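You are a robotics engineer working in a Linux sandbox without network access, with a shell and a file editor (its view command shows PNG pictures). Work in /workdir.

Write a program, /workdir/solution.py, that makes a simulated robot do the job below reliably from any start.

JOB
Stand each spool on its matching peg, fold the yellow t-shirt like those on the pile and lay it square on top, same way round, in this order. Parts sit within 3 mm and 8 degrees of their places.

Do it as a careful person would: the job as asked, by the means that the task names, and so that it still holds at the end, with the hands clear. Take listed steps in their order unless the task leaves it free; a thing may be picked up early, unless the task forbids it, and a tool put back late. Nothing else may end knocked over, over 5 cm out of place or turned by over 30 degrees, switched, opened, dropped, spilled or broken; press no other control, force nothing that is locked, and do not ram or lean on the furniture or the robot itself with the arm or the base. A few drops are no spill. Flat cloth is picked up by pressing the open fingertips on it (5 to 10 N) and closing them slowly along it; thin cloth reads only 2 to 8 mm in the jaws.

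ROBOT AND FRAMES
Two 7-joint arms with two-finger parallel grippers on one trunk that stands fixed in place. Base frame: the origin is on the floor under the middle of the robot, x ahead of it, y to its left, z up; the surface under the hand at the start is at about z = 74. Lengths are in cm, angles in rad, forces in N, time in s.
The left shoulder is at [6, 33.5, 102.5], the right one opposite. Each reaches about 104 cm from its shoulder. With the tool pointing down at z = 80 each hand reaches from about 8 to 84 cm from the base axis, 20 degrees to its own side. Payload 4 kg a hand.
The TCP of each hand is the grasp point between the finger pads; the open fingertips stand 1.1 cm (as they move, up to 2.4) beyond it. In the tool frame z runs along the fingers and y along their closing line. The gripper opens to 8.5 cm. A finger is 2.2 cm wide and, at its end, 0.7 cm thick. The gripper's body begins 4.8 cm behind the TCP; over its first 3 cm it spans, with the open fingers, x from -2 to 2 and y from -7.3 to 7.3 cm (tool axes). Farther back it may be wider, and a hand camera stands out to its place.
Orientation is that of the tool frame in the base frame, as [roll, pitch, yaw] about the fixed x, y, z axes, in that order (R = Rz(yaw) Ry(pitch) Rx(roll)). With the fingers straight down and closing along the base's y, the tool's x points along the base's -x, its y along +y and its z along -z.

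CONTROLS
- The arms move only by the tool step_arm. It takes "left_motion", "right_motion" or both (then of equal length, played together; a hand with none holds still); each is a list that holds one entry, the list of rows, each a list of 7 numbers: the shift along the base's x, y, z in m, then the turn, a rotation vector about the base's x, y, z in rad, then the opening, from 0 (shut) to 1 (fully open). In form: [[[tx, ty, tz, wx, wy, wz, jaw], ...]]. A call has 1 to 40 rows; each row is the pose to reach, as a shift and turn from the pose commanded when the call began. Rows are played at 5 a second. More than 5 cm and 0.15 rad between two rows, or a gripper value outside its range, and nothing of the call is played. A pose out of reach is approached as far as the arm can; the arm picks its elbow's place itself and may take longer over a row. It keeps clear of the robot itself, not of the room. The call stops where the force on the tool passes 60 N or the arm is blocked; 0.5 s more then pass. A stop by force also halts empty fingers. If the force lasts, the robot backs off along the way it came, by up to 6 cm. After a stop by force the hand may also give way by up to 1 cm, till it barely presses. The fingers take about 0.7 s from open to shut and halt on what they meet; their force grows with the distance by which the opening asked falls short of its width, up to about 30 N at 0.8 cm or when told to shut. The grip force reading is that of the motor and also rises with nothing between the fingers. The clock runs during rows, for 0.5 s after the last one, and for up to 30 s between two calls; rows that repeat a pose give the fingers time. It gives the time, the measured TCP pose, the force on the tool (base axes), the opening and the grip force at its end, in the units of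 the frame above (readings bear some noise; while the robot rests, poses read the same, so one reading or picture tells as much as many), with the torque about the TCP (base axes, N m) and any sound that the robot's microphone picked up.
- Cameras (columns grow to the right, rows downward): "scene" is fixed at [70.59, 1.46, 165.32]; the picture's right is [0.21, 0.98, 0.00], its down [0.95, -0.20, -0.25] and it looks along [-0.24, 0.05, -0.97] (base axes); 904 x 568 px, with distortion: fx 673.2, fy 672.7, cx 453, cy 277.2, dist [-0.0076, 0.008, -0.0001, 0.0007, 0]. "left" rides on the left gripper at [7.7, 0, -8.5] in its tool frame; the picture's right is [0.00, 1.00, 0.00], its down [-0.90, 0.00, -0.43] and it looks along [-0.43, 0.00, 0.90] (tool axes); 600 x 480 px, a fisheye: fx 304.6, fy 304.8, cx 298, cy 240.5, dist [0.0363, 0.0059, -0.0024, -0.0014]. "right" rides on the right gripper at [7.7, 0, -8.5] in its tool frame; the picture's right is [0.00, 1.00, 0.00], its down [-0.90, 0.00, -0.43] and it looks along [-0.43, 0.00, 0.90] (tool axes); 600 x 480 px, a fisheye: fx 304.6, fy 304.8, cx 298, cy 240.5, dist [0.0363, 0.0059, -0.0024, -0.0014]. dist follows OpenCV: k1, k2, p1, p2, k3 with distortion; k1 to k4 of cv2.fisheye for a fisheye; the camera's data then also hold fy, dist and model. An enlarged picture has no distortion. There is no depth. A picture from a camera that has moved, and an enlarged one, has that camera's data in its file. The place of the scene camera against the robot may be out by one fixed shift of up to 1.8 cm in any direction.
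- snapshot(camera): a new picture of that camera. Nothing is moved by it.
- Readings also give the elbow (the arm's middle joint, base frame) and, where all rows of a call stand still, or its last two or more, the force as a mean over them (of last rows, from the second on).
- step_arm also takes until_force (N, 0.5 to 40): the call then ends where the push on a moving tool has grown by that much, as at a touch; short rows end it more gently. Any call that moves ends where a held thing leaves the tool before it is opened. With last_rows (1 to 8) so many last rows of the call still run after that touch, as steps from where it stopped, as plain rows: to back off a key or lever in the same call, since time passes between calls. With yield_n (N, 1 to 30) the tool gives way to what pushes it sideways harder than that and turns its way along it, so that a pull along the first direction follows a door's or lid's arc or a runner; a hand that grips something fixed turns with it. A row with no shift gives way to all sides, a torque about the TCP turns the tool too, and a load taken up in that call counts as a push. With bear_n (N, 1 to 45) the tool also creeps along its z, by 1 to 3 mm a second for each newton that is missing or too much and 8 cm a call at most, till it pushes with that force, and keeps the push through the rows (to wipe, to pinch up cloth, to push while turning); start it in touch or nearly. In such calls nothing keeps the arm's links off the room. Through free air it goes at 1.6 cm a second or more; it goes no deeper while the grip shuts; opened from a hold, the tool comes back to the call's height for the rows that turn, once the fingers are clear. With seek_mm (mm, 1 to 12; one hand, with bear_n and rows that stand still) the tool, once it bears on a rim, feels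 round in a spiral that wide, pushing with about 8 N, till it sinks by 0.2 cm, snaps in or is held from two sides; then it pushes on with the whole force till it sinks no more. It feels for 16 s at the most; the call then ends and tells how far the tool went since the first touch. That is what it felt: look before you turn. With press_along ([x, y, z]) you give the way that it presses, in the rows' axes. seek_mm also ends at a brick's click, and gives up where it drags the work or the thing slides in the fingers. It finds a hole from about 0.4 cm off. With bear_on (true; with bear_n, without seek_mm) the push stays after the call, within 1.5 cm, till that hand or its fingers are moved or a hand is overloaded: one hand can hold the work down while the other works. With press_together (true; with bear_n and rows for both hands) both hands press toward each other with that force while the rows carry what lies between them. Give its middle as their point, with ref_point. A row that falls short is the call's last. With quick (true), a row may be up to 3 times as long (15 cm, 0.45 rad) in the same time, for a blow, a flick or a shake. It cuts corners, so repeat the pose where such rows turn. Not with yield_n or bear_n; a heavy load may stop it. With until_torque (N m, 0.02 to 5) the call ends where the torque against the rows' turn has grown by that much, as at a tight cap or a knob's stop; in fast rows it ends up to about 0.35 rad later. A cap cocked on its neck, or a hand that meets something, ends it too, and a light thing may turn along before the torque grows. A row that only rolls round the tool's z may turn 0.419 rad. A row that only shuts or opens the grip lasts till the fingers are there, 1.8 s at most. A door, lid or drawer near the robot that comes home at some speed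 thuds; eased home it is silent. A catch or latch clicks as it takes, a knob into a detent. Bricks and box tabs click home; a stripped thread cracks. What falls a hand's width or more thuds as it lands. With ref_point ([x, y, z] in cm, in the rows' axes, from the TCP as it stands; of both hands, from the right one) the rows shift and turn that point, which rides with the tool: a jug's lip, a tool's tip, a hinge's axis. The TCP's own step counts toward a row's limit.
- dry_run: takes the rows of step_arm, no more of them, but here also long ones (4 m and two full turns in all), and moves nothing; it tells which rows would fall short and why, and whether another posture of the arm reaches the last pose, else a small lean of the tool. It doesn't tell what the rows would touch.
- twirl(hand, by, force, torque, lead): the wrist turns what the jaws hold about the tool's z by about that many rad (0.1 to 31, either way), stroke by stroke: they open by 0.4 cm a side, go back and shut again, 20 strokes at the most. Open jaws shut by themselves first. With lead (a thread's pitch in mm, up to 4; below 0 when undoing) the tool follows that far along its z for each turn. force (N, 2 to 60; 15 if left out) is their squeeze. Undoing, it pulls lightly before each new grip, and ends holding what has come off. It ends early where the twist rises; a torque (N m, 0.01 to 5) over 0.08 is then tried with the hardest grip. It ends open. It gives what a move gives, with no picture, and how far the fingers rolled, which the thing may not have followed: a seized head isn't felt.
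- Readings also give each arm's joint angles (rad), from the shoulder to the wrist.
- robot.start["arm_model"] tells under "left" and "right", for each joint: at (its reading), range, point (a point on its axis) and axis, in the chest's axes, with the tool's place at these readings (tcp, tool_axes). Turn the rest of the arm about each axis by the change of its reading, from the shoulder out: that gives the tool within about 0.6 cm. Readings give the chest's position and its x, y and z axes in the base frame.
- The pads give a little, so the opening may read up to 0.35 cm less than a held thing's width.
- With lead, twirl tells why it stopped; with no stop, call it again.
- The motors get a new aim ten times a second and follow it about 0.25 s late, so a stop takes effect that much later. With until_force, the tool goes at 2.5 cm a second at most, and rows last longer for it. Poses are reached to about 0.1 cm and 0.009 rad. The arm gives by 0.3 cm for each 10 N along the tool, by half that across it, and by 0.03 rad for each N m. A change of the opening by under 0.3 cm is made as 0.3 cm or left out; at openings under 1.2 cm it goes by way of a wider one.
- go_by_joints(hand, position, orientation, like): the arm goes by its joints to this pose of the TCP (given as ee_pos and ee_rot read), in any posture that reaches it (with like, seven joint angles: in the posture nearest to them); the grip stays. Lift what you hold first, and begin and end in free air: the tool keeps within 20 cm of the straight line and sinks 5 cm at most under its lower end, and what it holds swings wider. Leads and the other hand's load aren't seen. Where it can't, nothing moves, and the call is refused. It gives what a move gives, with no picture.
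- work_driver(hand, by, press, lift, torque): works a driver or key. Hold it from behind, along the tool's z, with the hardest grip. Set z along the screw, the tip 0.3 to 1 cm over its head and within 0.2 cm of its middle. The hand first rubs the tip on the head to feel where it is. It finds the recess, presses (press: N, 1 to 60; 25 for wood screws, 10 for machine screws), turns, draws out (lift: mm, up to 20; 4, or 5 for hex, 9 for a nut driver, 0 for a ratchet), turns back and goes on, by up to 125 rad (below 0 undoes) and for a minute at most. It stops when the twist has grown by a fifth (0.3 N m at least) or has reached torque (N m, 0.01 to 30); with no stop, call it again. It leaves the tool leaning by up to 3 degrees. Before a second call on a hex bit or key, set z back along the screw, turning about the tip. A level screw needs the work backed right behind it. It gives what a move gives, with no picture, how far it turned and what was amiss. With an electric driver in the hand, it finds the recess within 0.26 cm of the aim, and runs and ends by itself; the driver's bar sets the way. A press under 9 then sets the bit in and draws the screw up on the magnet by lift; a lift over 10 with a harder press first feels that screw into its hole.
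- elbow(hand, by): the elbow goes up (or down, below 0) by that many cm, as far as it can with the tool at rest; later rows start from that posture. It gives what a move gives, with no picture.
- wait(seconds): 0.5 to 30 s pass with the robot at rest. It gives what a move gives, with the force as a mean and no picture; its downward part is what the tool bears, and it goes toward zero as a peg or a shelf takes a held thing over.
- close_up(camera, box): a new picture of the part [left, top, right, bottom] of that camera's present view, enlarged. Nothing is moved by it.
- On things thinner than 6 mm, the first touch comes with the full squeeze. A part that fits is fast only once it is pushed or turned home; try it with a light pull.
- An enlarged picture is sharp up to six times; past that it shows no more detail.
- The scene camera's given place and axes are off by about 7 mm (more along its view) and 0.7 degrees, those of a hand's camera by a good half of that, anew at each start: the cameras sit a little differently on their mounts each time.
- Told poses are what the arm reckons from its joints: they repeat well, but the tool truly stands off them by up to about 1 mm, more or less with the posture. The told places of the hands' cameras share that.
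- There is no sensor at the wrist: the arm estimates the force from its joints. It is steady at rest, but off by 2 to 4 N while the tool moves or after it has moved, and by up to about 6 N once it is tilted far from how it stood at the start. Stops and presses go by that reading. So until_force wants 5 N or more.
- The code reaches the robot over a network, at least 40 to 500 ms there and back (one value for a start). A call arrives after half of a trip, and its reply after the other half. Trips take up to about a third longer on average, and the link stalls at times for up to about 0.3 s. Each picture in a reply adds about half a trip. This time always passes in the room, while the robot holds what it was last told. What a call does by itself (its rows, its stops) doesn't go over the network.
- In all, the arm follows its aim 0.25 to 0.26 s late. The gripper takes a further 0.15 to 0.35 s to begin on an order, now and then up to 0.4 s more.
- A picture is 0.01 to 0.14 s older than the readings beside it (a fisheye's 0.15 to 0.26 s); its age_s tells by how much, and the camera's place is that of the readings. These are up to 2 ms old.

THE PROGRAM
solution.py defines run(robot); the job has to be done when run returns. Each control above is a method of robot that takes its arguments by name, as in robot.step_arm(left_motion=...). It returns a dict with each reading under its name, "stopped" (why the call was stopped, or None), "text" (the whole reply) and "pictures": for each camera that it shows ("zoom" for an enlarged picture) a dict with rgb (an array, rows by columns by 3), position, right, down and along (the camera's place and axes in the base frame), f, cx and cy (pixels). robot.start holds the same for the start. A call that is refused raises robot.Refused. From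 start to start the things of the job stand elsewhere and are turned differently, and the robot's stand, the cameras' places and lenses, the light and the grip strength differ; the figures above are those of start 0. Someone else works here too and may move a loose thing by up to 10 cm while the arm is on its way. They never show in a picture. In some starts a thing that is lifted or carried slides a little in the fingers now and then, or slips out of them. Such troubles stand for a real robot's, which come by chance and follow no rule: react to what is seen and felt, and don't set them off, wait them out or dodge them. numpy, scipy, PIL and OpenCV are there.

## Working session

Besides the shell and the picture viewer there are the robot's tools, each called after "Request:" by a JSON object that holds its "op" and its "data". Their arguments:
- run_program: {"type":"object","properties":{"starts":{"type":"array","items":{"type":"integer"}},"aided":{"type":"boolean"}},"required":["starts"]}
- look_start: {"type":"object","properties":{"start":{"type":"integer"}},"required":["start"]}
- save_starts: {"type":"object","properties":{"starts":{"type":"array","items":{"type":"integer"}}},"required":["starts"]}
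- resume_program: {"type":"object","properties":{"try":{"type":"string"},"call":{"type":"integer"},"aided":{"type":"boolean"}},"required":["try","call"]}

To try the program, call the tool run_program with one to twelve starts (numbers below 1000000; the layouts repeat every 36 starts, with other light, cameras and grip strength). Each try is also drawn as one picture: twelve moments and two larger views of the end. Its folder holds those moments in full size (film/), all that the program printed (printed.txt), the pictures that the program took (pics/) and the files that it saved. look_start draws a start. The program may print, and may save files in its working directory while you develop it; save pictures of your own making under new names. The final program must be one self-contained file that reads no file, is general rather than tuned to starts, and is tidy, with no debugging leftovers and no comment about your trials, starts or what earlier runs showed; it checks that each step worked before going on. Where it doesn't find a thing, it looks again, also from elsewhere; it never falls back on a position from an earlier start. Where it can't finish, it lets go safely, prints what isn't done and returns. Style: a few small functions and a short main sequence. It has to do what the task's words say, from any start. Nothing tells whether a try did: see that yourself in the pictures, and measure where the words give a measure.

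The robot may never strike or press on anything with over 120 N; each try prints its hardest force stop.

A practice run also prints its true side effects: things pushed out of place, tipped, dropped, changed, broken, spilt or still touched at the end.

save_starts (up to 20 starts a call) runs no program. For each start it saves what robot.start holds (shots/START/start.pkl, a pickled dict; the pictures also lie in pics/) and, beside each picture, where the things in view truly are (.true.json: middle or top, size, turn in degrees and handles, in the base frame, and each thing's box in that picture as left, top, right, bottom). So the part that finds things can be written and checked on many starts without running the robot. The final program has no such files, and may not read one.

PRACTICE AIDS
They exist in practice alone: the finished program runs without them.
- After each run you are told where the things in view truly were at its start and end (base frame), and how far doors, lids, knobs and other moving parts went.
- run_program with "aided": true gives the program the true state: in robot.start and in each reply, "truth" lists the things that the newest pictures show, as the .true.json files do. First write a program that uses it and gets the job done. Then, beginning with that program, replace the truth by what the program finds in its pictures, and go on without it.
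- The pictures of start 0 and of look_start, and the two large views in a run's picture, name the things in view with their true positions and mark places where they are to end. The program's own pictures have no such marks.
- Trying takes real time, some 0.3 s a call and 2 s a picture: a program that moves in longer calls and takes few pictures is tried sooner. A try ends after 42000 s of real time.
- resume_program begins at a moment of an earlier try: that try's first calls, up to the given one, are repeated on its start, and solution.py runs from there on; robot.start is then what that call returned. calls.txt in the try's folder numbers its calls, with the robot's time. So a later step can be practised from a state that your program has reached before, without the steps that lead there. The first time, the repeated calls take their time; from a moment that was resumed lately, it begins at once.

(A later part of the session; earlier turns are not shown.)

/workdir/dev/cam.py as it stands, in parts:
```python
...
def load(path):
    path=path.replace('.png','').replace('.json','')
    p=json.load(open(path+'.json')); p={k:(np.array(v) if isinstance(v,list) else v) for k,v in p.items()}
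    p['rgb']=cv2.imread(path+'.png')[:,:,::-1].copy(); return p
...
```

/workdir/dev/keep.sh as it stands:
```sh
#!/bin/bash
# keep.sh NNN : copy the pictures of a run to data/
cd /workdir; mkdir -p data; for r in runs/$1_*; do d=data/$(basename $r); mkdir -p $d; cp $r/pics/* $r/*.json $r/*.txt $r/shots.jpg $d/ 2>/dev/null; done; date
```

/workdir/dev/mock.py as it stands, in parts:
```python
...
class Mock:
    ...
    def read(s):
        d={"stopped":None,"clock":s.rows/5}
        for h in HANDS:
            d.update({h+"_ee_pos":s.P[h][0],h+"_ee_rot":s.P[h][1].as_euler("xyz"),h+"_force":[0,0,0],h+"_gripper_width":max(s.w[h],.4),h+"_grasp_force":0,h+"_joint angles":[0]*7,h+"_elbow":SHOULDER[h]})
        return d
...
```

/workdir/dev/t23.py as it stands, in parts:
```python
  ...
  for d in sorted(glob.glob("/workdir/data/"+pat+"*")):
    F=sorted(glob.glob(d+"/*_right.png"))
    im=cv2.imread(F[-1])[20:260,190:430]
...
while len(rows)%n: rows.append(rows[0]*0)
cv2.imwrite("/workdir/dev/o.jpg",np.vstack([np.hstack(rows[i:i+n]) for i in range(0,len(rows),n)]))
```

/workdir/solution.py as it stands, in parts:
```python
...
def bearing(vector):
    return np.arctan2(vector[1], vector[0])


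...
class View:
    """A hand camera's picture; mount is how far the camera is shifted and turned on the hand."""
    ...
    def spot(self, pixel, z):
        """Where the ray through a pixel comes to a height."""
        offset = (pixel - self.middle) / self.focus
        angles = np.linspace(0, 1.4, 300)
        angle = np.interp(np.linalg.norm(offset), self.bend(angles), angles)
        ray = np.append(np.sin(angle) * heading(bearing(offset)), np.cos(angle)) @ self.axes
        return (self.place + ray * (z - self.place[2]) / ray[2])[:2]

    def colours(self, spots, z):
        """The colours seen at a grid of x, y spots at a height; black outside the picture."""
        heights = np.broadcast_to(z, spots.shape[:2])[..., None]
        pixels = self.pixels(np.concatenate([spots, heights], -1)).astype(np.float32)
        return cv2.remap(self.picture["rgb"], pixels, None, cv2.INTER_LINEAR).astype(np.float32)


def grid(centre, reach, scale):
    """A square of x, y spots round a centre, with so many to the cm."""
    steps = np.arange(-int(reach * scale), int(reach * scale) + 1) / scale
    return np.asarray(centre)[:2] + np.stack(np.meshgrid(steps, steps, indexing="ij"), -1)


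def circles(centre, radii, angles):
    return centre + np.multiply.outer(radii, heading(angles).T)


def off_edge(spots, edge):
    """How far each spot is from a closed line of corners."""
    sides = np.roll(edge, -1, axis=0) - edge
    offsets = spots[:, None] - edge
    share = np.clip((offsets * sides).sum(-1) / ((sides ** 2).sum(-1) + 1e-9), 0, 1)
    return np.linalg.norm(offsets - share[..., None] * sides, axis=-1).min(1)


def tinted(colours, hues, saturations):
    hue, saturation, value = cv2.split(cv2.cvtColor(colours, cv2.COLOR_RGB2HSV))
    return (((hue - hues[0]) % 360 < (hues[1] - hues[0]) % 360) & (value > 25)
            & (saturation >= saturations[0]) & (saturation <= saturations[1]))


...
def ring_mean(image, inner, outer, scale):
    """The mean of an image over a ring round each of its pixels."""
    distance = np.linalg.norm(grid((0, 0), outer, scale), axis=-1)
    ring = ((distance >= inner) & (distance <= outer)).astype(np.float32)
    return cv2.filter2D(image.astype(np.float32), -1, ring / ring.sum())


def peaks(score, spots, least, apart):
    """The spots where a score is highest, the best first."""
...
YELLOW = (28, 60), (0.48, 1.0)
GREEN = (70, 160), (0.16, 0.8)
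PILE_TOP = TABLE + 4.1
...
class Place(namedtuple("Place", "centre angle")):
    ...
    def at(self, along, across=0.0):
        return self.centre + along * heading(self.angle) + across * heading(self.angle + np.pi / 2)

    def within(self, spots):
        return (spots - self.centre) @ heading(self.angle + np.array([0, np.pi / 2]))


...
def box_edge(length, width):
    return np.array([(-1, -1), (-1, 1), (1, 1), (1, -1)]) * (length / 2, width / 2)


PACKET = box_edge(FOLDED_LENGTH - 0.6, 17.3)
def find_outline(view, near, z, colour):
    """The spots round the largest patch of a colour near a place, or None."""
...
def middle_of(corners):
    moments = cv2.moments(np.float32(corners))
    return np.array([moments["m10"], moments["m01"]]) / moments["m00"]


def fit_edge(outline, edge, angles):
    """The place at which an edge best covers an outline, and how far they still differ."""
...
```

Request:
{"op": "run_program", "data": {"starts": [1015,1022,1025,1028,1029,1030,1032,1034,1036,1039,1040,1043], "aided": false}}

```text
start 1015: the program ran to its end; ended at 370 s after 185 calls; force stops 0; side effects: none; picture: runs/064_start1015/film.png
truly, at the start (base frame, cm): red spool middle [56.0, 7.5, 76.0], turned -67.0 degrees; white spool middle [64.9, 13.3, 76.0], turned -54.0 degrees; blue spool middle [54.1, 14.2, 76.0], turned 58.0 degrees; orange spool middle [50.2, 30.9, 76.0], turned -147.0 degrees; green spool middle [77.7, 12.5, 76.0], turned -150.0 degrees; yellow t-shirt middle [67.5, -15.0, 74.2], its own corners (two of the hem, then the upper outer ends) [[47.0, -30.1, 74.2], [47.0, 0.1, 74.3], [77.6, 8.0, 74.3], [77.6, -38.0, 74.3]], the middle of its top edge [85.5, -15.0, 74.2], 100% lying open; spool holder middle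 [64.0, 24.5, 76.3], turned 0.0 degrees
truly, at the end (base frame, cm): red spool middle [54.9, 24.6, 77.6], turned -37.0 degrees; white spool middle [59.5, 24.5, 77.6], turned -35.0 degrees; blue spool middle [64.1, 24.5, 77.6], turned 79.0 degrees; orange spool middle [68.7, 24.5, 77.6], turned -144.0 degrees; green spool middle [73.4, 24.5, 77.6], turned -134.0 degrees; yellow t-shirt middle [58.2, -51.8, 79.3], its own corners (two of the hem, then the upper outer ends) [[68.0, -51.5, 79.0], [65.0, -59.4, 79.1], [62.3, -49.8, 79.7], [61.0, -50.6, 78.6]], the middle of its top edge [66.2, -55.1, 78.7], 27% lying open; spool holder middle [64.1, 24.5, 76.3], turned 0.0 degrees; folded green t-shirt middle [59.0, -51.8, 77.0], turned -110.0 degrees; folded blue t-shirt middle [59.3, -51.6, 75.0], turned -113.0 degrees
Not done: laying it on the pile; a shirt doesn't lie neatly folded.

start 1022: the program ran to its end; ended at 464 s after 189 calls; force stops 0; side effects: none; picture: runs/064_start1022/film.png
truly, at the start (base frame, cm): red spool middle [77.5, 8.5, 76.0], turned -117.0 degrees; white spool middle [62.5, -1.6, 76.0], turned 89.0 degrees; blue spool middle [47.7, 16.6, 76.0], turned 66.0 degrees; orange spool middle [71.8, 10.1, 76.0], turned 166.0 degrees; green spool middle [63.8, 9.8, 76.0], turned 59.0 degrees; yellow t-shirt middle [67.5, -20.0, 74.2], its own corners (two of the hem, then the upper outer ends) [[47.0, -35.0, 74.2], [47.0, -4.9, 74.3], [77.6, 3.1, 74.3], [77.6, -43.0, 74.3]], the middle of its top edge [85.5, -20.0, 74.2], 100% lying open; spool holder middle [64.0, 19.5, 76.3], turned 0.0 degrees
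truly, at the end (base frame, cm): red spool middle [54.8, 19.5, 77.6], turned -98.0 degrees; white spool middle [59.4, 19.6, 77.6], turned 120.0 degrees; blue spool middle [63.9, 19.5, 77.6], turned 87.0 degrees; orange spool middle [68.6, 19.5, 77.6], turned 179.0 degrees; green spool middle [73.2, 19.5, 77.6], turned 80.0 degrees; yellow t-shirt middle [65.2, -56.4, 79.2], its own corners (two of the hem, then the upper outer ends) [[73.7, -51.6, 79.0], [73.0, -62.2, 79.1], [69.3, -52.9, 79.2], [68.7, -60.0, 78.6]], the middle of its top edge [74.6, -57.8, 78.5], 29% lying open; spool holder middle [64.0, 19.5, 76.3], turned 0.0 degrees; folded green t-shirt middle [65.3, -56.7, 77.0], turned -98.0 degrees; folded blue t-shirt middle [65.8, -56.3, 75.0], turned -100.0 degrees
Done: the spools are on their pegs and the folded shirt is on the pile.

start 1025: the program ran to its end; ended at 405 s after 198 calls; force stops 0; side effects: none; picture: runs/064_start1025/film.png
truly, at the start (base frame, cm): red spool middle [65.4, 0.5, 76.0], turned 112.0 degrees; white spool middle [63.3, -7.9, 76.0], turned -84.0 degrees; blue spool middle [73.0, 3.7, 76.0], turned -109.0 degrees; orange spool middle [52.4, 5.8, 76.0], turned 133.0 degrees; green spool middle [48.6, 20.3, 76.0], turned 147.0 degrees; yellow t-shirt middle [67.5, -25.0, 74.2], its own corners (two of the hem, then the upper outer ends) [[47.0, -40.1, 74.2], [47.0, -9.9, 74.3], [77.6, -2.0, 74.3], [77.6, -48.0, 74.3]], the middle of its top edge [85.5, -25.0, 74.2], 100% lying open; spool holder middle [64.0, 14.5, 76.3], turned 0.0 degrees
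truly, at the end (base frame, cm): red spool middle [55.0, 14.8, 77.6], turned 143.0 degrees; white spool middle [59.6, 14.8, 77.6], turned -48.0 degrees; blue spool middle [64.2, 14.7, 77.6], turned -85.0 degrees; orange spool middle [68.9, 14.7, 77.6], turned 163.0 degrees; green spool middle [73.5, 14.7, 77.6], turned 164.0 degrees; yellow t-shirt middle [64.0, -61.6, 79.3], its own corners (two of the hem, then the upper outer ends) [[71.8, -57.1, 79.0], [73.3, -65.4, 79.1], [67.4, -57.7, 80.0], [67.9, -64.7, 78.9]], the middle of its top edge [73.1, -61.6, 78.9], 27% lying open; spool holder middle [64.2, 14.7, 76.3], turned 0.0 degrees
Done: the spools are on their pegs and the folded shirt is on the pile.

start 1028: the program ran to its end; ended at 460 s after 213 calls; force stops 0; side effects: none; picture: runs/064_start1028/film.png
truly, at the start (base frame, cm): red spool middle [57.6, 7.5, 76.0], turned -96.0 degrees; white spool middle [51.3, 10.5, 76.0], turned -168.0 degrees; blue spool middle [52.0, 16.4, 76.0], turned -148.0 degrees; orange spool middle [71.3, 17.5, 76.0], turned -110.0 degrees; green spool middle [51.5, 5.7, 76.0], turned -86.0 degrees; yellow t-shirt middle [67.5, -15.0, 74.2], its own corners (two of the hem, then the upper outer ends) [[47.0, -30.1, 74.2], [47.0, 0.1, 74.3], [77.6, 8.0, 74.3], [77.6, -38.0, 74.3]], the middle of its top edge [85.5, -15.0, 74.2], 100% lying open; spool holder middle [64.0, 24.5, 76.3], turned 0.0 degrees
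truly, at the end (base frame, cm): red spool middle [54.9, 24.4, 77.6], turned -72.0 degrees; white spool middle [59.5, 24.4, 77.6], turned -142.0 degrees; blue spool middle [64.1, 24.4, 77.6], turned -93.0 degrees; orange spool middle [68.7, 24.4, 77.6], turned -62.0 degrees; green spool middle [73.4, 24.4, 77.6], turned 27.0 degrees; yellow t-shirt middle [60.0, -53.7, 79.2], its own corners (two of the hem, then the upper outer ends) [[66.5, -46.8, 79.1], [68.9, -56.1, 78.9], [63.1, -49.2, 79.2], [64.6, -56.0, 78.6]], the middle of its top edge [69.3, -50.7, 78.1], 28% lying open; spool holder middle [64.2, 24.4, 76.3], turned 0.0 degrees; folded green t-shirt middle [60.0, -53.6, 77.0], turned -74.0 degrees; folded blue t-shirt middle [60.4, -52.6, 75.0], turned -77.0 degrees
Done: the spools are on their pegs and the folded shirt is on the pile.

start 1029: the program ran to its end; ended at 457 s after 191 calls; force stops 0; side effects: none; picture: runs/064_start1029/film.png
truly, at the start (base frame, cm): red spool middle [72.0, 9.4, 76.0], turned -100.0 degrees; white spool middle [54.9, 7.5, 76.0], turned 160.0 degrees; blue spool middle [47.7, 16.2, 76.0], turned 73.0 degrees; orange spool middle [48.3, 1.7, 76.0], turned -124.0 degrees; green spool middle [60.7, 10.8, 76.0], turned -88.0 degrees; yellow t-shirt middle [67.5, -20.0, 74.2], its own corners (two of the hem, then the upper outer ends) [[47.0, -35.1, 74.2], [47.0, -4.9, 74.3], [77.6, 3.0, 74.3], [77.6, -43.0, 74.3]], the middle of its top edge [85.5, -20.0, 74.2], 100% lying open; spool holder middle [64.0, 19.5, 76.3], turned 0.0 degrees; folded green t-shirt middle [60.5, -54.1, 77.0], turned -85.0 degrees; folded blue t-shirt middle [61.0, -53.4, 75.0], turned -88.0 degrees
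truly, at the end (base frame, cm): red spool middle [54.7, 19.5, 77.6], turned -80.0 degrees; white spool middle [59.4, 19.5, 77.6], turned -173.0 degrees; blue spool middle [63.9, 19.5, 77.6], turned 96.0 degrees; orange spool middle [68.5, 19.6, 77.6], turned -87.0 degrees; green spool middle [73.1, 19.6, 77.6], turned -67.0 degrees; yellow t-shirt middle [60.2, -54.1, 79.3], its own corners (two of the hem, then the upper outer ends) [[68.1, -49.4, 79.0], [69.6, -56.4, 79.1], [63.0, -50.3, 79.5], [64.5, -54.2, 78.5]], the middle of its top edge [68.7, -53.8, 78.7], 27% lying open; spool holder middle [63.9, 19.5, 76.3], turned 0.0 degrees; folded green t-shirt middle [60.5, -54.1, 77.0], turned -85.0 degrees; folded blue t-shirt middle [61.0, -53.4, 75.0], turned -88.0 degrees
Done: the spools are on their pegs and the folded shirt is on the pile.

start 1030: the program ran to its end; ended at 422 s after 216 calls; force stops 0; side effects: none; picture: runs/064_start1030/film.png
truly, at the start (base frame, cm): red spool middle [69.5, 14.3, 76.0], turned -85.0 degrees; white spool middle [57.1, 18.8, 76.0], turned -92.0 degrees; blue spool middle [60.9, 13.8, 76.0], turned 75.0 degrees; orange spool middle [50.5, 17.9, 76.0], turned -147.0 degrees; green spool middle [65.1, 19.4, 76.0], turned 75.0 degrees; yellow t-shirt middle [67.5, -10.0, 74.2], its own corners (two of the hem, then the upper outer ends) [[47.0, -25.1, 74.2], [47.0, 5.1, 74.3], [77.6, 13.0, 74.3], [77.6, -33.0, 74.3]], the middle of its top edge [85.5, -10.0, 74.2], 100% lying open; spool holder middle [64.0, 29.5, 76.3], turned 0.0 degrees
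truly, at the end (base frame, cm): red spool middle [54.8, 29.5, 77.6], turned -40.0 degrees; white spool middle [59.4, 29.5, 77.6], turned -74.0 degrees; blue spool middle [64.0, 29.5, 77.6], turned 95.0 degrees; orange spool middle [68.7, 29.5, 77.6], turned -135.0 degrees; green spool middle [73.2, 29.4, 77.6], turned 88.0 degrees; yellow t-shirt middle [58.2, -46.1, 79.2], its own corners (two of the hem, then the upper outer ends) [[65.3, -40.5, 79.0], [67.3, -47.0, 79.0], [61.0, -41.5, 79.4], [63.1, -47.8, 78.8]], the middle of its top edge [67.0, -44.5, 78.8], 27% lying open; spool holder middle [64.0, 29.5, 76.3], turned 0.0 degrees; folded green t-shirt middle [58.6, -46.5, 77.0], turned -78.0 degrees; folded blue t-shirt middle [59.0, -45.5, 75.0], turned -80.0 degrees
Done: the spools are on their pegs and the folded shirt is on the pile.

start 1032: the program ran to its end; ended at 446 s after 191 calls; force stops 0; side effects: none; picture: runs/064_start1032/film.png
truly, at the start (base frame, cm): red spool middle [47.2, 5.4, 76.0], turned -88.0 degrees; white spool middle [63.9, -4.4, 76.0], turned 106.0 degrees; blue spool middle [61.2, 3.7, 76.0], turned -85.0 degrees; orange spool middle [47.5, 12.8, 76.0], turned 1.0 degrees; green spool middle [51.3, -5.5, 76.0], turned -124.0 degrees; yellow t-shirt middle [67.5, -25.0, 74.2], its own corners (two of the hem, then the upper outer ends) [[47.0, -40.1, 74.2], [47.0, -9.9, 74.3], [77.6, -2.0, 74.3], [77.6, -48.0, 74.3]], the middle of its top edge [85.5, -25.0, 74.2], 100% lying open; spool holder middle [64.0, 14.5, 76.3], turned 0.0 degrees
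truly, at the end (base frame, cm): red spool middle [54.8, 14.6, 77.6], turned -54.0 degrees; white spool middle [59.5, 14.6, 77.6], turned 144.0 degrees; blue spool middle [64.1, 14.6, 77.6], turned -57.0 degrees; orange spool middle [68.6, 14.6, 77.6], turned 29.0 degrees; green spool middle [73.3, 14.6, 77.6], turned -83.0 degrees; yellow t-shirt middle [55.3, -57.9, 79.2], its own corners (two of the hem, then the upper outer ends) [[63.0, -52.6, 79.1], [63.0, -60.9, 78.8], [58.5, -54.1, 79.3], [59.4, -60.5, 78.7]], the middle of its top edge [65.0, -57.7, 78.3], 28% lying open; spool holder middle [64.1, 14.6, 76.3], turned 0.0 degrees; folded green t-shirt middle [55.8, -58.0, 77.0], turned -88.0 degrees; folded blue t-shirt middle [56.5, -57.5, 75.0], turned -91.0 degrees
Done: the spools are on their pegs and the folded shirt is on the pile.

start 1034: the program ran to its end; ended at 415 s after 192 calls; force stops 0; side effects: none; picture: runs/064_start1034/film.png
truly, at the start (base frame, cm): red spool middle [46.8, 23.7, 76.0], turned -30.0 degrees; white spool middle [69.4, 13.0, 76.0], turned -43.0 degrees; blue spool middle [50.2, 16.5, 76.0], turned -47.0 degrees; orange spool middle [52.3, 7.7, 76.0], turned -7.0 degrees; green spool middle [57.8, 13.6, 76.0], turned -11.0 degrees; yellow t-shirt middle [67.5, -15.0, 74.2], its own corners (two of the hem, then the upper outer ends) [[47.0, -30.0, 74.2], [47.0, 0.1, 74.3], [77.6, 8.1, 74.3], [77.6, -38.0, 74.3]], the middle of its top edge [85.5, -15.0, 74.2], 100% lying open; spool holder middle [64.0, 24.5, 76.3], turned 0.0 degrees; folded green t-shirt middle [58.1, -53.0, 77.0], turned -87.0 degrees; folded blue t-shirt middle [58.7, -52.5, 75.0], turned -90.0 degrees
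truly, at the end (base frame, cm): red spool middle [55.0, 24.6, 77.6], turned -17.0 degrees; white spool middle [59.6, 24.6, 77.6], turned -25.0 degrees; blue spool middle [64.3, 24.6, 77.6], turned -26.0 degrees; orange spool middle [68.8, 24.5, 77.6], turned 22.0 degrees; green spool middle [73.4, 24.6, 77.6], turned 6.0 degrees; yellow t-shirt middle [56.9, -53.5, 79.3], its own corners (two of the hem, then the upper outer ends) [[64.1, -50.3, 78.9], [64.2, -57.0, 78.9], [60.2, -49.6, 79.6], [60.9, -57.0, 78.9]], the middle of its top edge [66.9, -53.5, 78.2], 27% lying open; spool holder middle [64.2, 24.6, 76.3], turned 0.0 degrees; folded green t-shirt middle [58.1, -53.0, 77.0], turned -87.0 degrees; folded blue t-shirt middle [58.7, -52.5, 75.0], turned -90.0 degrees
Done: the spools are on their pegs and the folded shirt is on the pile.

start 1036: the program ran to its end; ended at 409 s after 189 calls; force stops 0; side effects: none; picture: runs/064_start1036/film.png
truly, at the start (base frame, cm): red spool middle [69.5, 6.0, 76.0], turned 145.0 degrees; white spool middle [76.0, 12.0, 76.0], turned -115.0 degrees; blue spool middle [53.7, -0.7, 76.0], turned 53.0 degrees; orange spool middle [54.8, 10.8, 76.0], turned -128.0 degrees; green spool middle [62.9, -2.1, 76.0], turned -135.0 degrees; yellow t-shirt middle [67.5, -20.0, 74.2], its own corners (two of the hem, then the upper outer ends) [[47.0, -35.0, 74.2], [47.0, -4.9, 74.3], [77.6, 3.1, 74.3], [77.6, -43.0, 74.3]], the middle of its top edge [85.5, -20.0, 74.2], 100% lying open; spool holder middle [64.0, 19.5, 76.3], turned 0.0 degrees
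truly, at the end (base frame, cm): red spool middle [54.8, 19.5, 77.6], turned 169.0 degrees; white spool middle [59.3, 19.5, 77.6], turned -99.0 degrees; blue spool middle [64.1, 19.5, 77.6], turned 88.0 degrees; orange spool middle [68.6, 19.5, 77.6], turned -104.0 degrees; green spool middle [73.2, 19.5, 77.6], turned -104.0 degrees; yellow t-shirt middle [61.2, -55.3, 79.3], its own corners (two of the hem, then the upper outer ends) [[69.7, -53.2, 79.1], [68.6, -61.2, 79.1], [64.5, -51.5, 79.6], [64.0, -59.1, 79.0]], the middle of its top edge [70.6, -57.7, 78.4], 28% lying open; spool holder middle [64.0, 19.5, 76.3], turned 0.0 degrees; folded green t-shirt middle [62.3, -55.4, 77.0], turned -100.0 degrees; folded blue t-shirt middle [62.7, -55.0, 75.0], turned -103.0 degrees
Done: the spools are on their pegs and the folded shirt is on the pile.

start 1039: the program ran to its end; ended at 488 s after 234 calls; force stops 0; side effects: none; picture: runs/064_start1039/film.png
truly, at the start (base frame, cm): red spool middle [57.5, 8.1, 76.0], turned 87.0 degrees; white spool middle [46.5, 16.5, 76.0], turned 20.0 degrees; blue spool middle [58.7, 0.3, 76.0], turned -17.0 degrees; orange spool middle [51.6, 5.6, 76.0], turned 171.0 degrees; green spool middle [68.1, 10.5, 76.0], turned 39.0 degrees; yellow t-shirt middle [67.5, -20.0, 74.2], its own corners (two of the hem, then the upper outer ends) [[47.0, -35.0, 74.2], [47.0, -4.9, 74.3], [77.6, 3.1, 74.3], [77.6, -43.0, 74.3]], the middle of its top edge [85.5, -20.0, 74.2], 100% lying open; spool holder middle [64.0, 19.5, 76.3], turned 0.0 degrees
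truly, at the end (base frame, cm): red spool middle [54.9, 19.6, 77.6], turned 108.0 degrees; white spool middle [59.5, 19.6, 77.6], turned 40.0 degrees; blue spool middle [64.1, 19.5, 77.6], turned 15.0 degrees; orange spool middle [68.7, 19.5, 77.6], turned -71.0 degrees; green spool middle [73.3, 19.4, 77.6], turned 59.0 degrees; yellow t-shirt middle [67.1, -59.8, 79.2], its own corners (two of the hem, then the upper outer ends) [[71.7, -52.3, 79.1], [75.9, -60.2, 79.1], [69.1, -55.1, 79.5], [71.0, -59.6, 78.6]], the middle of its top edge [76.3, -56.4, 78.2], 29% lying open; spool holder middle [64.0, 19.5, 76.3], turned 0.0 degrees
Done: the spools are on their pegs and the folded shirt is on the pile.

start 1040: the program ran to its end; ended at 408 s after 192 calls; force stops 0; side effects: none; picture: runs/064_start1040/film.png
truly, at the start (base frame, cm): red spool middle [66.7, 0.6, 76.0], turned -73.0 degrees; white spool middle [46.1, -7.2, 76.0], turned -179.0 degrees; blue spool middle [57.3, -1.7, 76.0], turned 100.0 degrees; orange spool middle [64.8, -6.9, 76.0], turned -138.0 degrees; green spool middle [73.4, 0.9, 76.0], turned 91.0 degrees; yellow t-shirt middle [67.5, -25.0, 74.2], its own corners (two of the hem, then the upper outer ends) [[47.0, -40.0, 74.2], [47.0, -9.9, 74.3], [77.6, -1.9, 74.3], [77.6, -48.0, 74.3]], the middle of its top edge [85.5, -25.0, 74.2], 100% lying open; spool holder middle [64.0, 14.5, 76.3], turned 0.0 degrees
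truly, at the end (base frame, cm): red spool middle [54.9, 14.5, 77.6], turned -44.0 degrees; white spool middle [59.5, 14.5, 77.6], turned -134.0 degrees; blue spool middle [64.1, 14.6, 77.6], turned 135.0 degrees; orange spool middle [68.7, 14.6, 77.6], turned -108.0 degrees; green spool middle [73.4, 14.6, 77.6], turned 117.0 degrees; yellow t-shirt middle [68.7, -63.5, 79.2], its own corners (two of the hem, then the upper outer ends) [[76.2, -58.3, 79.0], [77.5, -64.2, 79.0], [70.9, -59.6, 79.9], [73.0, -66.7, 79.0]], the middle of its top edge [77.5, -61.5, 78.9], 27% lying open; spool holder middle [64.1, 14.5, 76.3], turned 0.0 degrees
Done: the spools are on their pegs and the folded shirt is on the pile.

start 1043: the program ran to its end; ended at 485 s after 194 calls; force stops 0; side effects: none; picture: runs/064_start1043/film.png
truly, at the start (base frame, cm): red spool middle [60.8, -0.5, 76.0], turned -91.0 degrees; white spool middle [54.6, 9.6, 76.0], turned 74.0 degrees; blue spool middle [55.9, 2.1, 76.0], turned 81.0 degrees; orange spool middle [66.8, 8.7, 76.0], turned -73.0 degrees; green spool middle [60.8, 9.8, 76.0], turned -90.0 degrees; yellow t-shirt middle [67.5, -20.0, 74.2], its own corners (two of the hem, then the upper outer ends) [[47.0, -35.1, 74.2], [47.0, -4.9, 74.3], [77.6, 3.0, 74.3], [77.6, -43.0, 74.3]], the middle of its top edge [85.5, -20.0, 74.2], 100% lying open; spool holder middle [64.0, 19.5, 76.3], turned 0.0 degrees; folded green t-shirt middle [56.3, -53.8, 77.0], turned -92.0 degrees; folded blue t-shirt middle [56.8, -53.3, 75.0], turned -94.0 degrees
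truly, at the end (base frame, cm): red spool middle [54.9, 19.5, 77.6], turned -59.0 degrees; white spool middle [59.5, 19.5, 77.6], turned 101.0 degrees; blue spool middle [64.0, 19.6, 77.6], turned 113.0 degrees; orange spool middle [68.6, 19.5, 77.6], turned -51.0 degrees; green spool middle [73.2, 19.4, 77.6], turned -67.0 degrees; yellow t-shirt middle [55.8, -53.6, 79.2], its own corners (two of the hem, then the upper outer ends) [[63.2, -51.3, 79.0], [64.1, -57.9, 79.3], [59.3, -50.1, 79.5], [59.9, -57.3, 78.9]], the middle of its top edge [65.4, -53.8, 78.3], 28% lying open; spool holder middle [64.0, 19.5, 76.3], turned 0.0 degrees; folded green t-shirt middle [56.3, -53.8, 77.0], turned -92.0 degrees; folded blue t-shirt middle [56.8, -53.3, 75.0], turned -94.0 degrees
Done: the spools are on their pegs and the folded shirt is on the pile.
```

```bash
cd /workdir && dev/keep.sh 064; ls data/064_start1015 | tail -8; cat dev/sv.py | head -30
```

```text
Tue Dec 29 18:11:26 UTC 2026
212_right.json
212_right.png
214_right.json
214_right.png
216_right.json
216_right.png
calls.txt
printed.txt
import glob, json, numpy as np, cv2
from dev.cam import load
NAMES = ["red","white","blue","orange","green"]
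def runs(pat="025_*"):
    for d in sorted(glob.glob("/workdir/data/"+pat)):
        T=json.load(open(d+"/things.json"))
        P={h:[load(f) for f in sorted(glob.glob(d+f"/*_{h}.png"))[1:]] for h in ("left","right")}
        yield d.split("_")[-1],T,P
```

```bash
cd /workdir && md5sum solution.py && cat > dev/judge.py <<'EOF'
import sys,glob,pickle
from dev.cam import load
exec(open("/workdir/solution.py").read())
ims=[]
for d in sorted(sum([glob.glob("/workdir/data/"+p+"*") for p in sys.argv[1:]],[])):
    F=sorted(glob.glob(d+"/*_right.png")); last=View(load(F[-1]),np.zeros(6)); near=last.place[:2]+(10,0)
    pile=None
    for f in F[::-1][1:8]:
        v=View(load(f),np.zeros(6)); o=find_outline(v,near,PILE_TOP-0.8,GREEN)
        if o is not None and np.linalg.norm(v.place-last.place)<8 and cv2.contourArea(np.float32(o))>250:
            m=middle_of(o); s=grid(m,8,5); w=ring_mean(v.colours(s,PILE_TOP-.8)[...,2],0,1.8,5)*(np.linalg.norm(s-m,axis=-1)<6)
            pile=fit_edge(o,box_edge(18.5,17),[bearing(m-peaks(w,s,0,20)[0])])[0]; break
    z=PILE_TOP+2; o=find_outline(last,pile.centre,z,YELLOW); p,mis=fit_edge(o,PACKET,[pile.angle])
    s=grid(middle_of(o),8,5); w=ring_mean(last.colours(s,z)[...,2],0,1.8,5)*(np.linalg.norm(s-middle_of(o),axis=-1)<6); sun=peaks(w,s,0,20)[0]
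    hid=tinted(last.colours(circles(sun,[.5,1,1.5],np.arange(16)*np.pi/8),z),*YELLOW).mean()
    q=pile.within(o); out=np.maximum(np.abs(q)-(9.95,9.0),0).max()
    print(d[-13:],"off",np.round(pile.within(p.centre),1),"ang %.1f misfit %.1f size %.1f x %.1f beyond pile %.1f hidden %.2f"%(np.degrees(p.angle-pile.angle),mis,*np.ptp(p.within(o),axis=0),out,hid), open(d+"/printed.txt").read()[:8])
    st=np.arange(-156,156)/12
    im=np.ascontiguousarray(np.uint8(last.colours(pile.at(-st[:,None,None],-st[:,None]),z))[...,::-1]); cv2.rectangle(im,(48,37),(264,275),(255,0,0),1); cv2.putText(im,d.split("start")[-1],(5,18),0,.6,(0,0,255),2); ims.append(im)
n=min(4,len(ims))
while len(ims)%n: ims.append(ims[0]*0)
cv2.imwrite("/workdir/dev/o.jpg",np.vstack([np.hstack(ims[i:i+n]) for i in range(0,len(ims),n)]))
EOF
dev/py dev/judge.py 064
```

```text
2b2046af9f3a924a86a7be3ee9982ecc  solution.py
064_start1015 off [-0.6 -0.2] ang 0.5 misfit 3.0 size 18.0 x 17.7 beyond pile 0.3 hidden 0.00 Not done
064_start1022 off [0.5 0.5] ang 2.1 misfit 1.3 size 19.0 x 18.3 beyond pile 0.8 hidden 0.00 Done: th
064_start1025 off [0.3 0.1] ang 2.1 misfit 1.5 size 18.5 x 18.0 beyond pile 0.2 hidden 0.00 Done: th
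064_start1028 off [0.6 0.2] ang -1.1 misfit 1.4 size 18.4 x 17.4 beyond pile 0.0 hidden 0.00 Done: th
064_start1029 off [0.4 0.2] ang -0.3 misfit 2.0 size 18.6 x 18.3 beyond pile 0.2 hidden 0.00 Done: th
064_start1030 off [0.2 0.6] ang 2.2 misfit 1.5 size 18.3 x 18.0 beyond pile 0.8 hidden 0.00 Done: th
064_start1032 off [0.4 0.3] ang 2.1 misfit 1.1 size 19.1 x 18.2 beyond pile 0.5 hidden 0.00 Done: th
064_start1034 off [-0.2 -0.4] ang -3.0 misfit 1.1 size 19.0 x 17.4 beyond pile 0.4 hidden 0.00 Done: th
064_start1036 off [-0.3 -0. ] ang -0.4 misfit 1.3 size 18.7 x 17.5 beyond pile 0.0 hidden 0.00 Done: th
064_start1039 off [ 0.2 -0.2] ang -0.4 misfit 1.0 size 19.5 x 19.1 beyond pile 0.9 hidden 0.00 Done: th
064_start1040 off [0.2 0.2] ang -0.6 misfit 2.1 size 18.6 x 17.7 beyond pile 0.0 hidden 0.00 Done: th
064_start1043 off [0.2 0.3] ang 1.0 misfit 0.9 size 19.6 x 17.8 beyond pile 0.3 hidden 0.00 Done: th
```

View /workdir/dev/o.jpg

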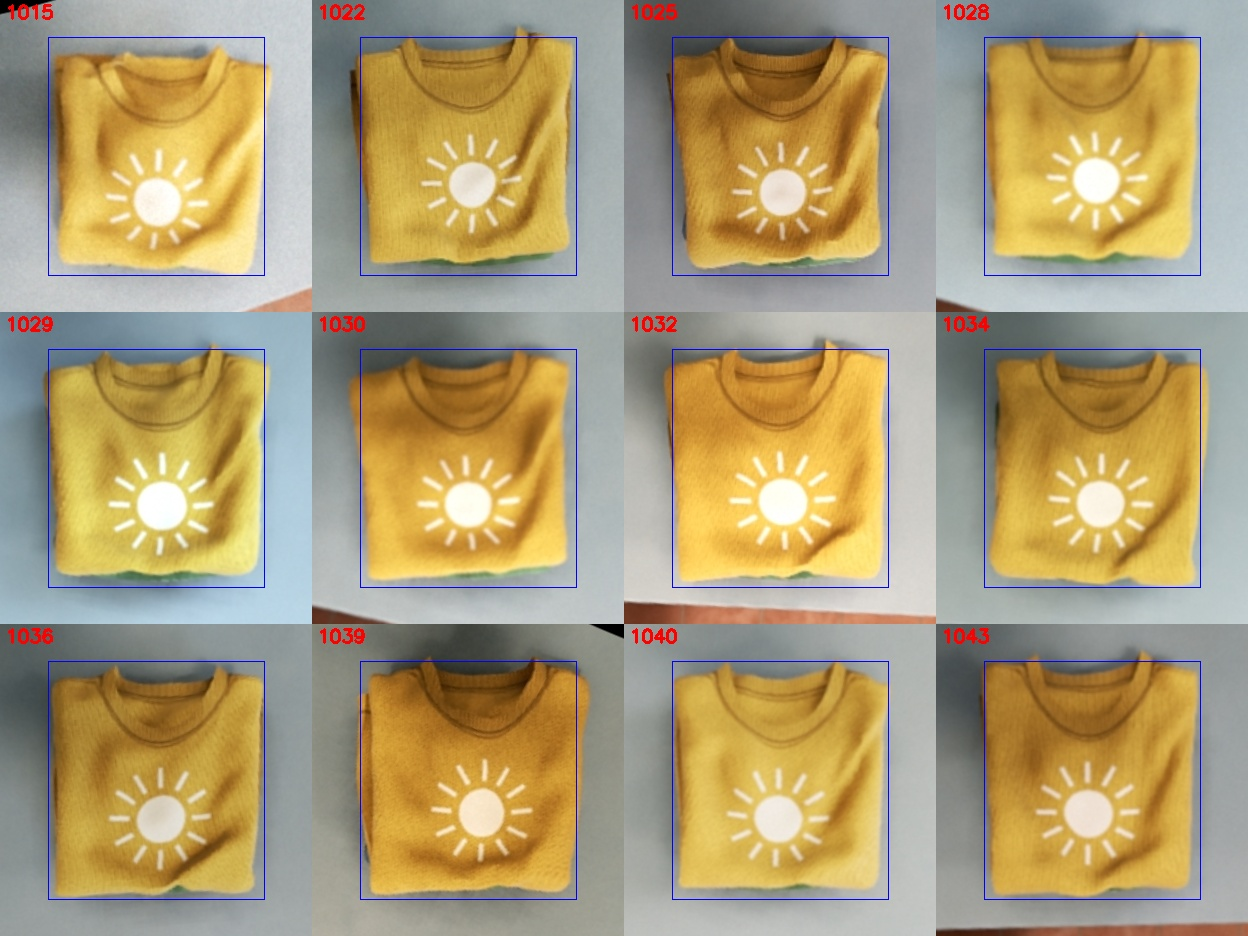

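```bash
cd /workdir && cat > dev/t25.py <<'EOF'
import sys,glob
from dev.cam import load
exec(open("/workdir/solution.py").read())
ims=[]
F=sorted(glob.glob("/workdir/data/064_start1015/*_right.png"))
for f in [F[-1],F[-4],F[-7]]:
    v=View(load(f),np.zeros(6)); near=v.place[:2]+(10,0); z=80 if f==F[-1] else 76
    s=grid(near,20,10); c=v.colours(s,z); m=tinted(c,*YELLOW)
    h=cv2.cvtColor(c,cv2.COLOR_RGB2HSV); loose=tinted(c,(28,64),(0.3,1))
    print(f[-14:],"sat pct",np.round(np.percentile(h[...,1][loose],[1,5,25,50,95]),2),"hue",np.round(np.percentile(h[...,0][loose],[1,5,50,95,99]),1))
    im=np.uint8(c)[...,::-1].copy(); im2=im.copy(); im2[m]=(im2[m]*0.4+np.array([150,0,0])).astype(np.uint8); ims.append(np.vstack([im[::-1,::-1],im2[::-1,::-1]]))
cv2.imwrite("/workdir/dev/o.jpg",np.hstack(ims))
EOF
dev/py dev/t25.py
```

```text
/216_right.png sat pct [0.32 0.36 0.56 0.63 0.75] hue [32.7 34.8 42.8 47.  48.2]
/194_right.png sat pct [0.32 0.41 0.55 0.62 0.74] hue [33.8 36.9 44.1 47.  47.7]Traceback (most recent call last):
  File "/workdir/dev/t25.py", line 10, in <module>
    print(f[-14:],"sat pct",np.round(np.percentile(h[...,1][loose],[1,5,25,50,95]),2),"hue",np.round(np.percentile(h[...,0][loose],[1,5,50,95,99]),1))
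                                     ~~~~~~~~~~~~~^^^^^^^^^^^^^^^^^^^^^^^^^^^^^^^^
    return _quantile_unchecked(
        a, q, axis, out, overwrite_input, method, keepdims, weights)
    return _ureduce(a,
                    func=_quantile_ureduce_func,
    ...<5 lines>...
                    overwrite_input=overwrite_input,
                    method=method)
    r = func(a, **kwargs)
    result = _quantile(arr,
                       quantiles=q,
    ...<2 lines>...
                       out=out,
                       weights=wgt)
    slices_having_nans = np.isnan(arr[-1, ...])
                                  ~~~^^^^^^^^^
IndexError: index -1 is out of bounds for axis 0 with size 0
```

View /workdir/dev/o.jpg

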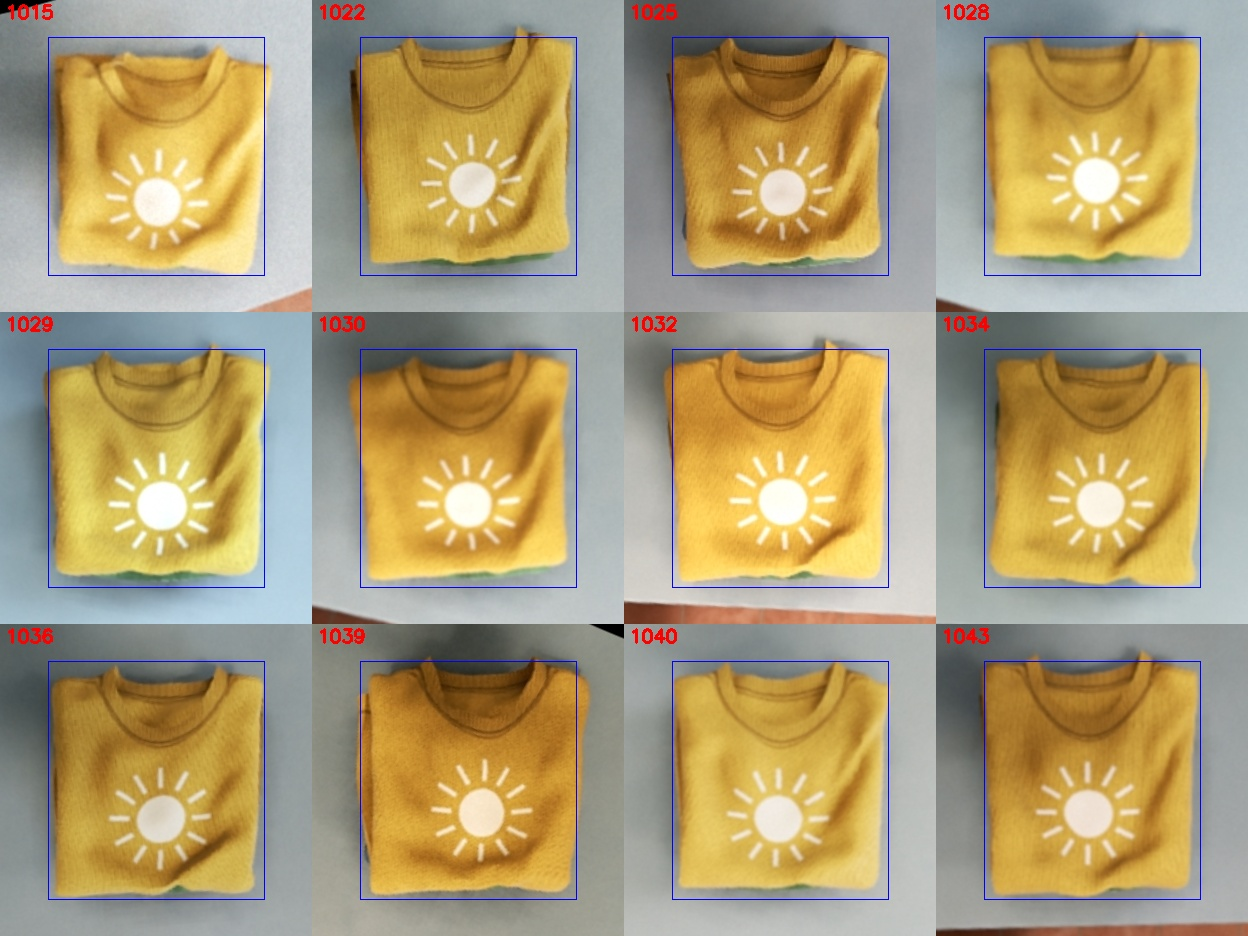

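```bash
cd /workdir && sed -i 's/for f in \[F\[-1\],F\[-4\],F\[-7\]\]/for f in [F[-1],F[-3],F[-4]]/; s/^    im=np.uint8(c)/    o=find_outline(v,near,z,YELLOW)\n    im=np.uint8(c)/; s/; ims.append(np.vstack/\n    for p in np.round((o-s[0,0])*10).astype(int): cv2.circle(im2,(int(p[1]),int(p[0])),1,(0,0,255),-1)\n    ims.append(np.vstack/' dev/t25.py && dev/py dev/t25.py
```

```text
/216_right.png sat pct [0.32 0.36 0.56 0.63 0.75] hue [32.7 34.8 42.8 47.  48.2]
/212_right.png sat pct [0.32 0.36 0.55 0.63 0.75] hue [32.7 34.8 43.  47.  48. ]
/194_right.png sat pct [0.32 0.41 0.55 0.62 0.74] hue [33.8 36.9 44.1 47.  47.7]
```

View /workdir/dev/o.jpg

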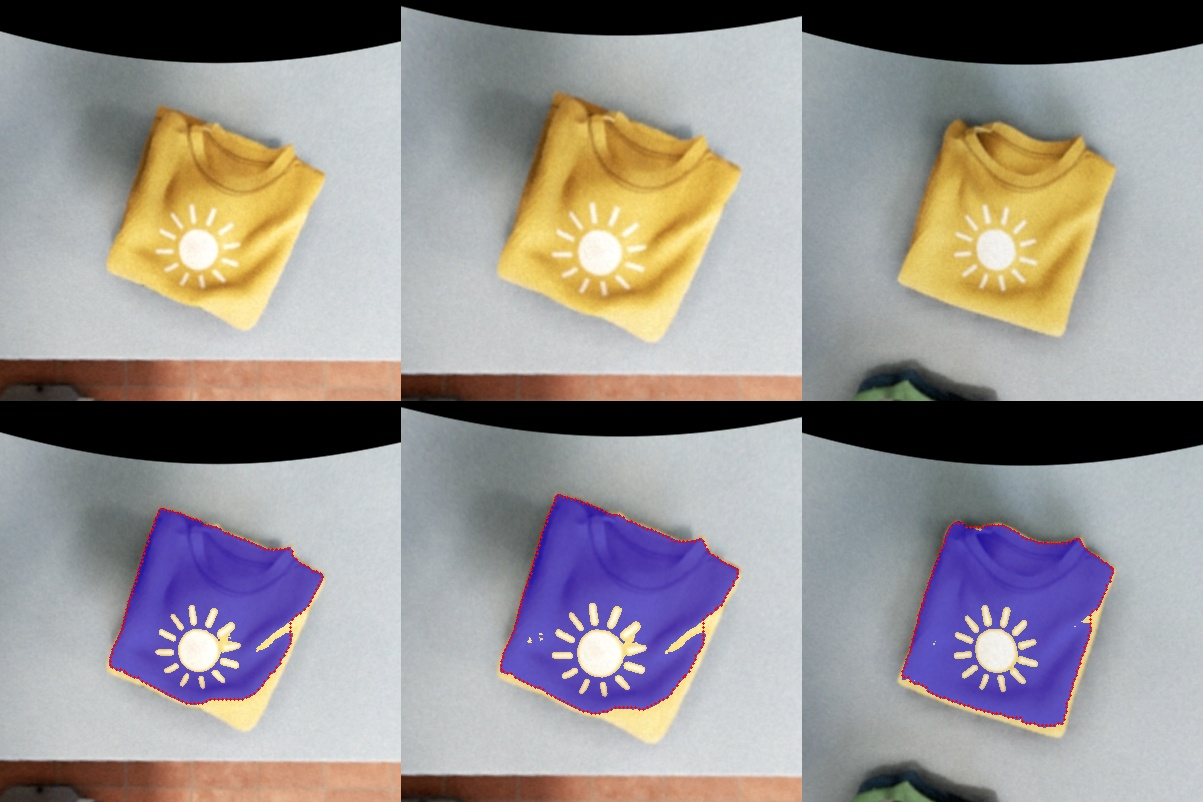

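```bash
cd /workdir && cat > dev/t26.py <<'EOF'
import sys,glob
from dev.cam import load
exec(open("/workdir/solution.py").read())
R=[]
for d in sorted(sum([glob.glob("/workdir/data/"+p+"_*") for p in "041 052 054 060 063 064".split()],[])):
    F=sorted(glob.glob(d+"/*_right.png")); v=View(load(F[-1]),np.zeros(6)); near=v.place[:2]+(10,0)
    s=grid(near,22,5); c=v.colours(s,80); h=cv2.cvtColor(c,cv2.COLOR_RGB2HSV)
    loose=np.uint8(tinted(c,(28,64),(0.26,1))); core=cv2.erode(loose,np.ones((7,7)))>0
    if core.sum()<1500: continue
    table=(cv2.dilate(loose,np.ones((25,25)))>0)&~(cv2.dilate(loose,np.ones((13,13)))>0)
    S,V,H=h[...,1],h[...,2],h[...,0]; warm=table&(H>28)&(H<62)
    low=core&(S<=np.percentile(S[core],3))
    R.append((np.median(S[core]),np.percentile(S[core],1),np.median(V[low]),np.median(V[core]),*np.percentile(H[core],[0.5,99.5]),np.percentile(S[warm],99) if warm.sum()>50 else 0,d[-12:]))
R.sort(); print(len(R))
for r in R[:9]+R[len(R)//2:len(R)//2+2]+R[-3:]: print("median sat %.2f  1%% sat %.2f at value %3.0f (median %3.0f) hue %.0f-%.0f table sat %.2f %s"%r)
A=np.array([r[:-1] for r in R]); print("min",A.min(0).round(2),"max",A.max(0).round(2), "median",np.median(A,0).round(2)); print("ratio",np.sort(A[:,1]/A[:,0])[:8].round(2))
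EOF
dev/py dev/t26.py
```

```text
72
median sat 0.62  1% sat 0.48 at value 251 (median 214) hue 37-49 table sat 0.33 054_start253
median sat 0.64  1% sat 0.44 at value 240 (median 197) hue 37-55 table sat 0.00 64_start1029
median sat 0.65  1% sat 0.53 at value 197 (median 168) hue 38-53 table sat 0.00 054_start266
median sat 0.66  1% sat 0.54 at value 229 (median 204) hue 37-50 table sat 0.27 041_start187
median sat 0.66  1% sat 0.45 at value 234 (median 210) hue 34-47 table sat 0.00 64_start1040
median sat 0.66  1% sat 0.54 at value 254 (median 215) hue 35-51 table sat 0.00 052_start246
median sat 0.66  1% sat 0.35 at value 253 (median 219) hue 33-49 table sat 0.00 64_start1015
median sat 0.66  1% sat 0.51 at value 231 (median 204) hue 34-47 table sat 0.00 060_start288
median sat 0.67  1% sat 0.48 at value 255 (median 221) hue 34-50 table sat 0.00 063_start307
median sat 0.70  1% sat 0.59 at value 220 (median 196) hue 34-46 table sat 0.57 041_start182
median sat 0.70  1% sat 0.54 at value 234 (median 194) hue 34-46 table sat 0.00 052_start241
median sat 0.76  1% sat 0.59 at value 199 (median 159) hue 32-45 table sat 0.29 060_start297
median sat 0.76  1% sat 0.41 at value 219 (median 189) hue 31-43 table sat 0.07 063_start311
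median sat 0.77  1% sat 0.35 at value 232 (median 194) hue 32-43 table sat 0.10 64_start1039
min [  0.62   0.35 183.   152.    30.83  42.39   0.  ] max [  0.77   0.65 255.   241.    37.5   56.46   1.  ] median [  0.7    0.56 233.5  199.5   33.38  46.37   0.  ]
ratio [0.45 0.53 0.54 0.62 0.63 0.67 0.68 0.68]
```

```bash
cd /workdir && cat > dev/t27.py <<'EOF'
import sys,glob
from dev.cam import load
exec(open("/workdir/solution.py").read())
NEW=(28,64),(0.32,1.0); D=[]; G=[]; Hs=[]
for d in sorted(sum([glob.glob("/workdir/data/"+p+"_*") for p in "041 052 054 060 063 064".split()],[])):
    F=sorted(glob.glob(d+"/*_right.png"))[5:]
    for f in F:
        v=View(load(f),np.zeros(6)); near=v.spot(np.array([298.,150.]),76)
        if abs(v.axes[0][1])<0.8: continue
        a,b=find_outline(v,near,76,YELLOW),find_outline(v,near,76,NEW)
        if (a is None)!=(b is None): print("differs",f[-28:],a is None)
        if a is not None and b is not None:
            D.append((cv2.contourArea(np.float32(b))-cv2.contourArea(np.float32(a)),np.linalg.norm(middle_of(a)-middle_of(b)),off_edge(b,a).max(),f[-28:]))
            if f==F[-1]:
                m=middle_of(b); s=grid(m,8,5); w=ring_mean(v.colours(s,76)[...,2],0,1.8,5)*(np.linalg.norm(s-m,axis=-1)<6); sun=peaks(w,s,0,20)[0]
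                ring=v.colours(circles(sun,[.5,1,1.5],np.arange(16)*np.pi/8),76); Hs.append((tinted(ring,*NEW).mean(),cv2.cvtColor(ring,cv2.COLOR_RGB2HSV)[...,1].max(),f[-28:]))
        g=find_outline(v,near,77.3,GREEN)
        if g is not None and np.linalg.norm(middle_of(g)-near)<9 and cv2.contourArea(np.float32(g))>250:
            p,mis=fit_edge(g,box_edge(18.5,17),[0.1]); st=np.arange(-70,70)/10
            h=cv2.cvtColor(v.colours(p.at(st[:,None,None],st[:,None]),77.3),cv2.COLOR_RGB2HSV); k=np.hypot(st[:,None]+2.5,st)>5.5
            G.append((mis,*np.percentile(h[...,1][k],[1,50]),*np.percentile(h[...,0][k],[1,99]),f[-28:]))
print(len(D),"area",np.percentile([x[0] for x in D],[0,50,95,100]).round(1),"centre shift",np.percentile([x[1] for x in D],[50,95,100]).round(2))
for x in sorted(D,key=lambda x:-x[2])[:10]: print("%.1f %.2f %.1f %s"%x)
print("sun",sorted(Hs)[-3:], np.percentile([h[1] for h in Hs],[50,90]).round(2))
A=np.array([g[:-1] for g in G]); print(len(G),"green misfit, sat1, sat50, hue1, hue99\n min",A.min(0).round(2),"\n max",A.max(0).round(2))
for g in sorted(G,key=lambda g:g[1])[:4]+sorted(G)[-3:]: print("%.1f %.2f %.2f %.0f %.0f %s"%g)
EOF
time dev/py dev/t27.py
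```

```text
791 area [ 5.8 13.5 21.3 30.6] centre shift [0.04 0.14 0.58]
30.6 0.58 3.1 /064_start1015/216_right.png
30.3 0.57 3.0 /064_start1015/214_right.png
29.3 0.54 3.0 /064_start1015/212_right.png
27.7 0.47 2.9 a/052_start226/221_right.png
28.5 0.47 2.9 a/041_start213/210_right.png
24.0 0.41 2.7 /064_start1040/226_right.png
25.2 0.42 2.7 a/052_start226/210_right.png
21.0 0.35 2.6 a/063_start307/272_right.png
23.2 0.39 2.5 a/063_start298/225_right.png
22.0 0.38 2.4 /064_start1029/227_right.png
sun [(np.float64(1.0), np.float32(0.71573603), 'a/054_start279/209_right.png'), (np.float64(1.0), np.float32(0.7379679), 'a/052_start221/200_right.png'), (np.float64(1.0), np.float32(0.7816092), 'a/054_start263/221_right.png')] [0.1  0.18]
178 green misfit, sat1, sat50, hue1, hue99
 min [ 0.8   0.21  0.26 84.32 93.47] 
 max [  1.57   0.37   0.41 131.54 141.33]
1.3 0.21 0.28 95 115 /064_start1015/192_right.png
1.3 0.21 0.28 94 115 /064_start1015/185_right.png
1.2 0.21 0.26 93 110 /064_start1015/183_right.png
1.3 0.21 0.27 103 118 a/063_start298/195_right.png
1.5 0.24 0.28 101 113 a/052_start228/191_right.png
1.5 0.24 0.28 107 126 a/054_start257/205_right.png
1.6 0.24 0.28 108 126 a/054_start257/198_right.png
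real	3m42.225s
user	2m48.138s
sys	1m3.800s
```

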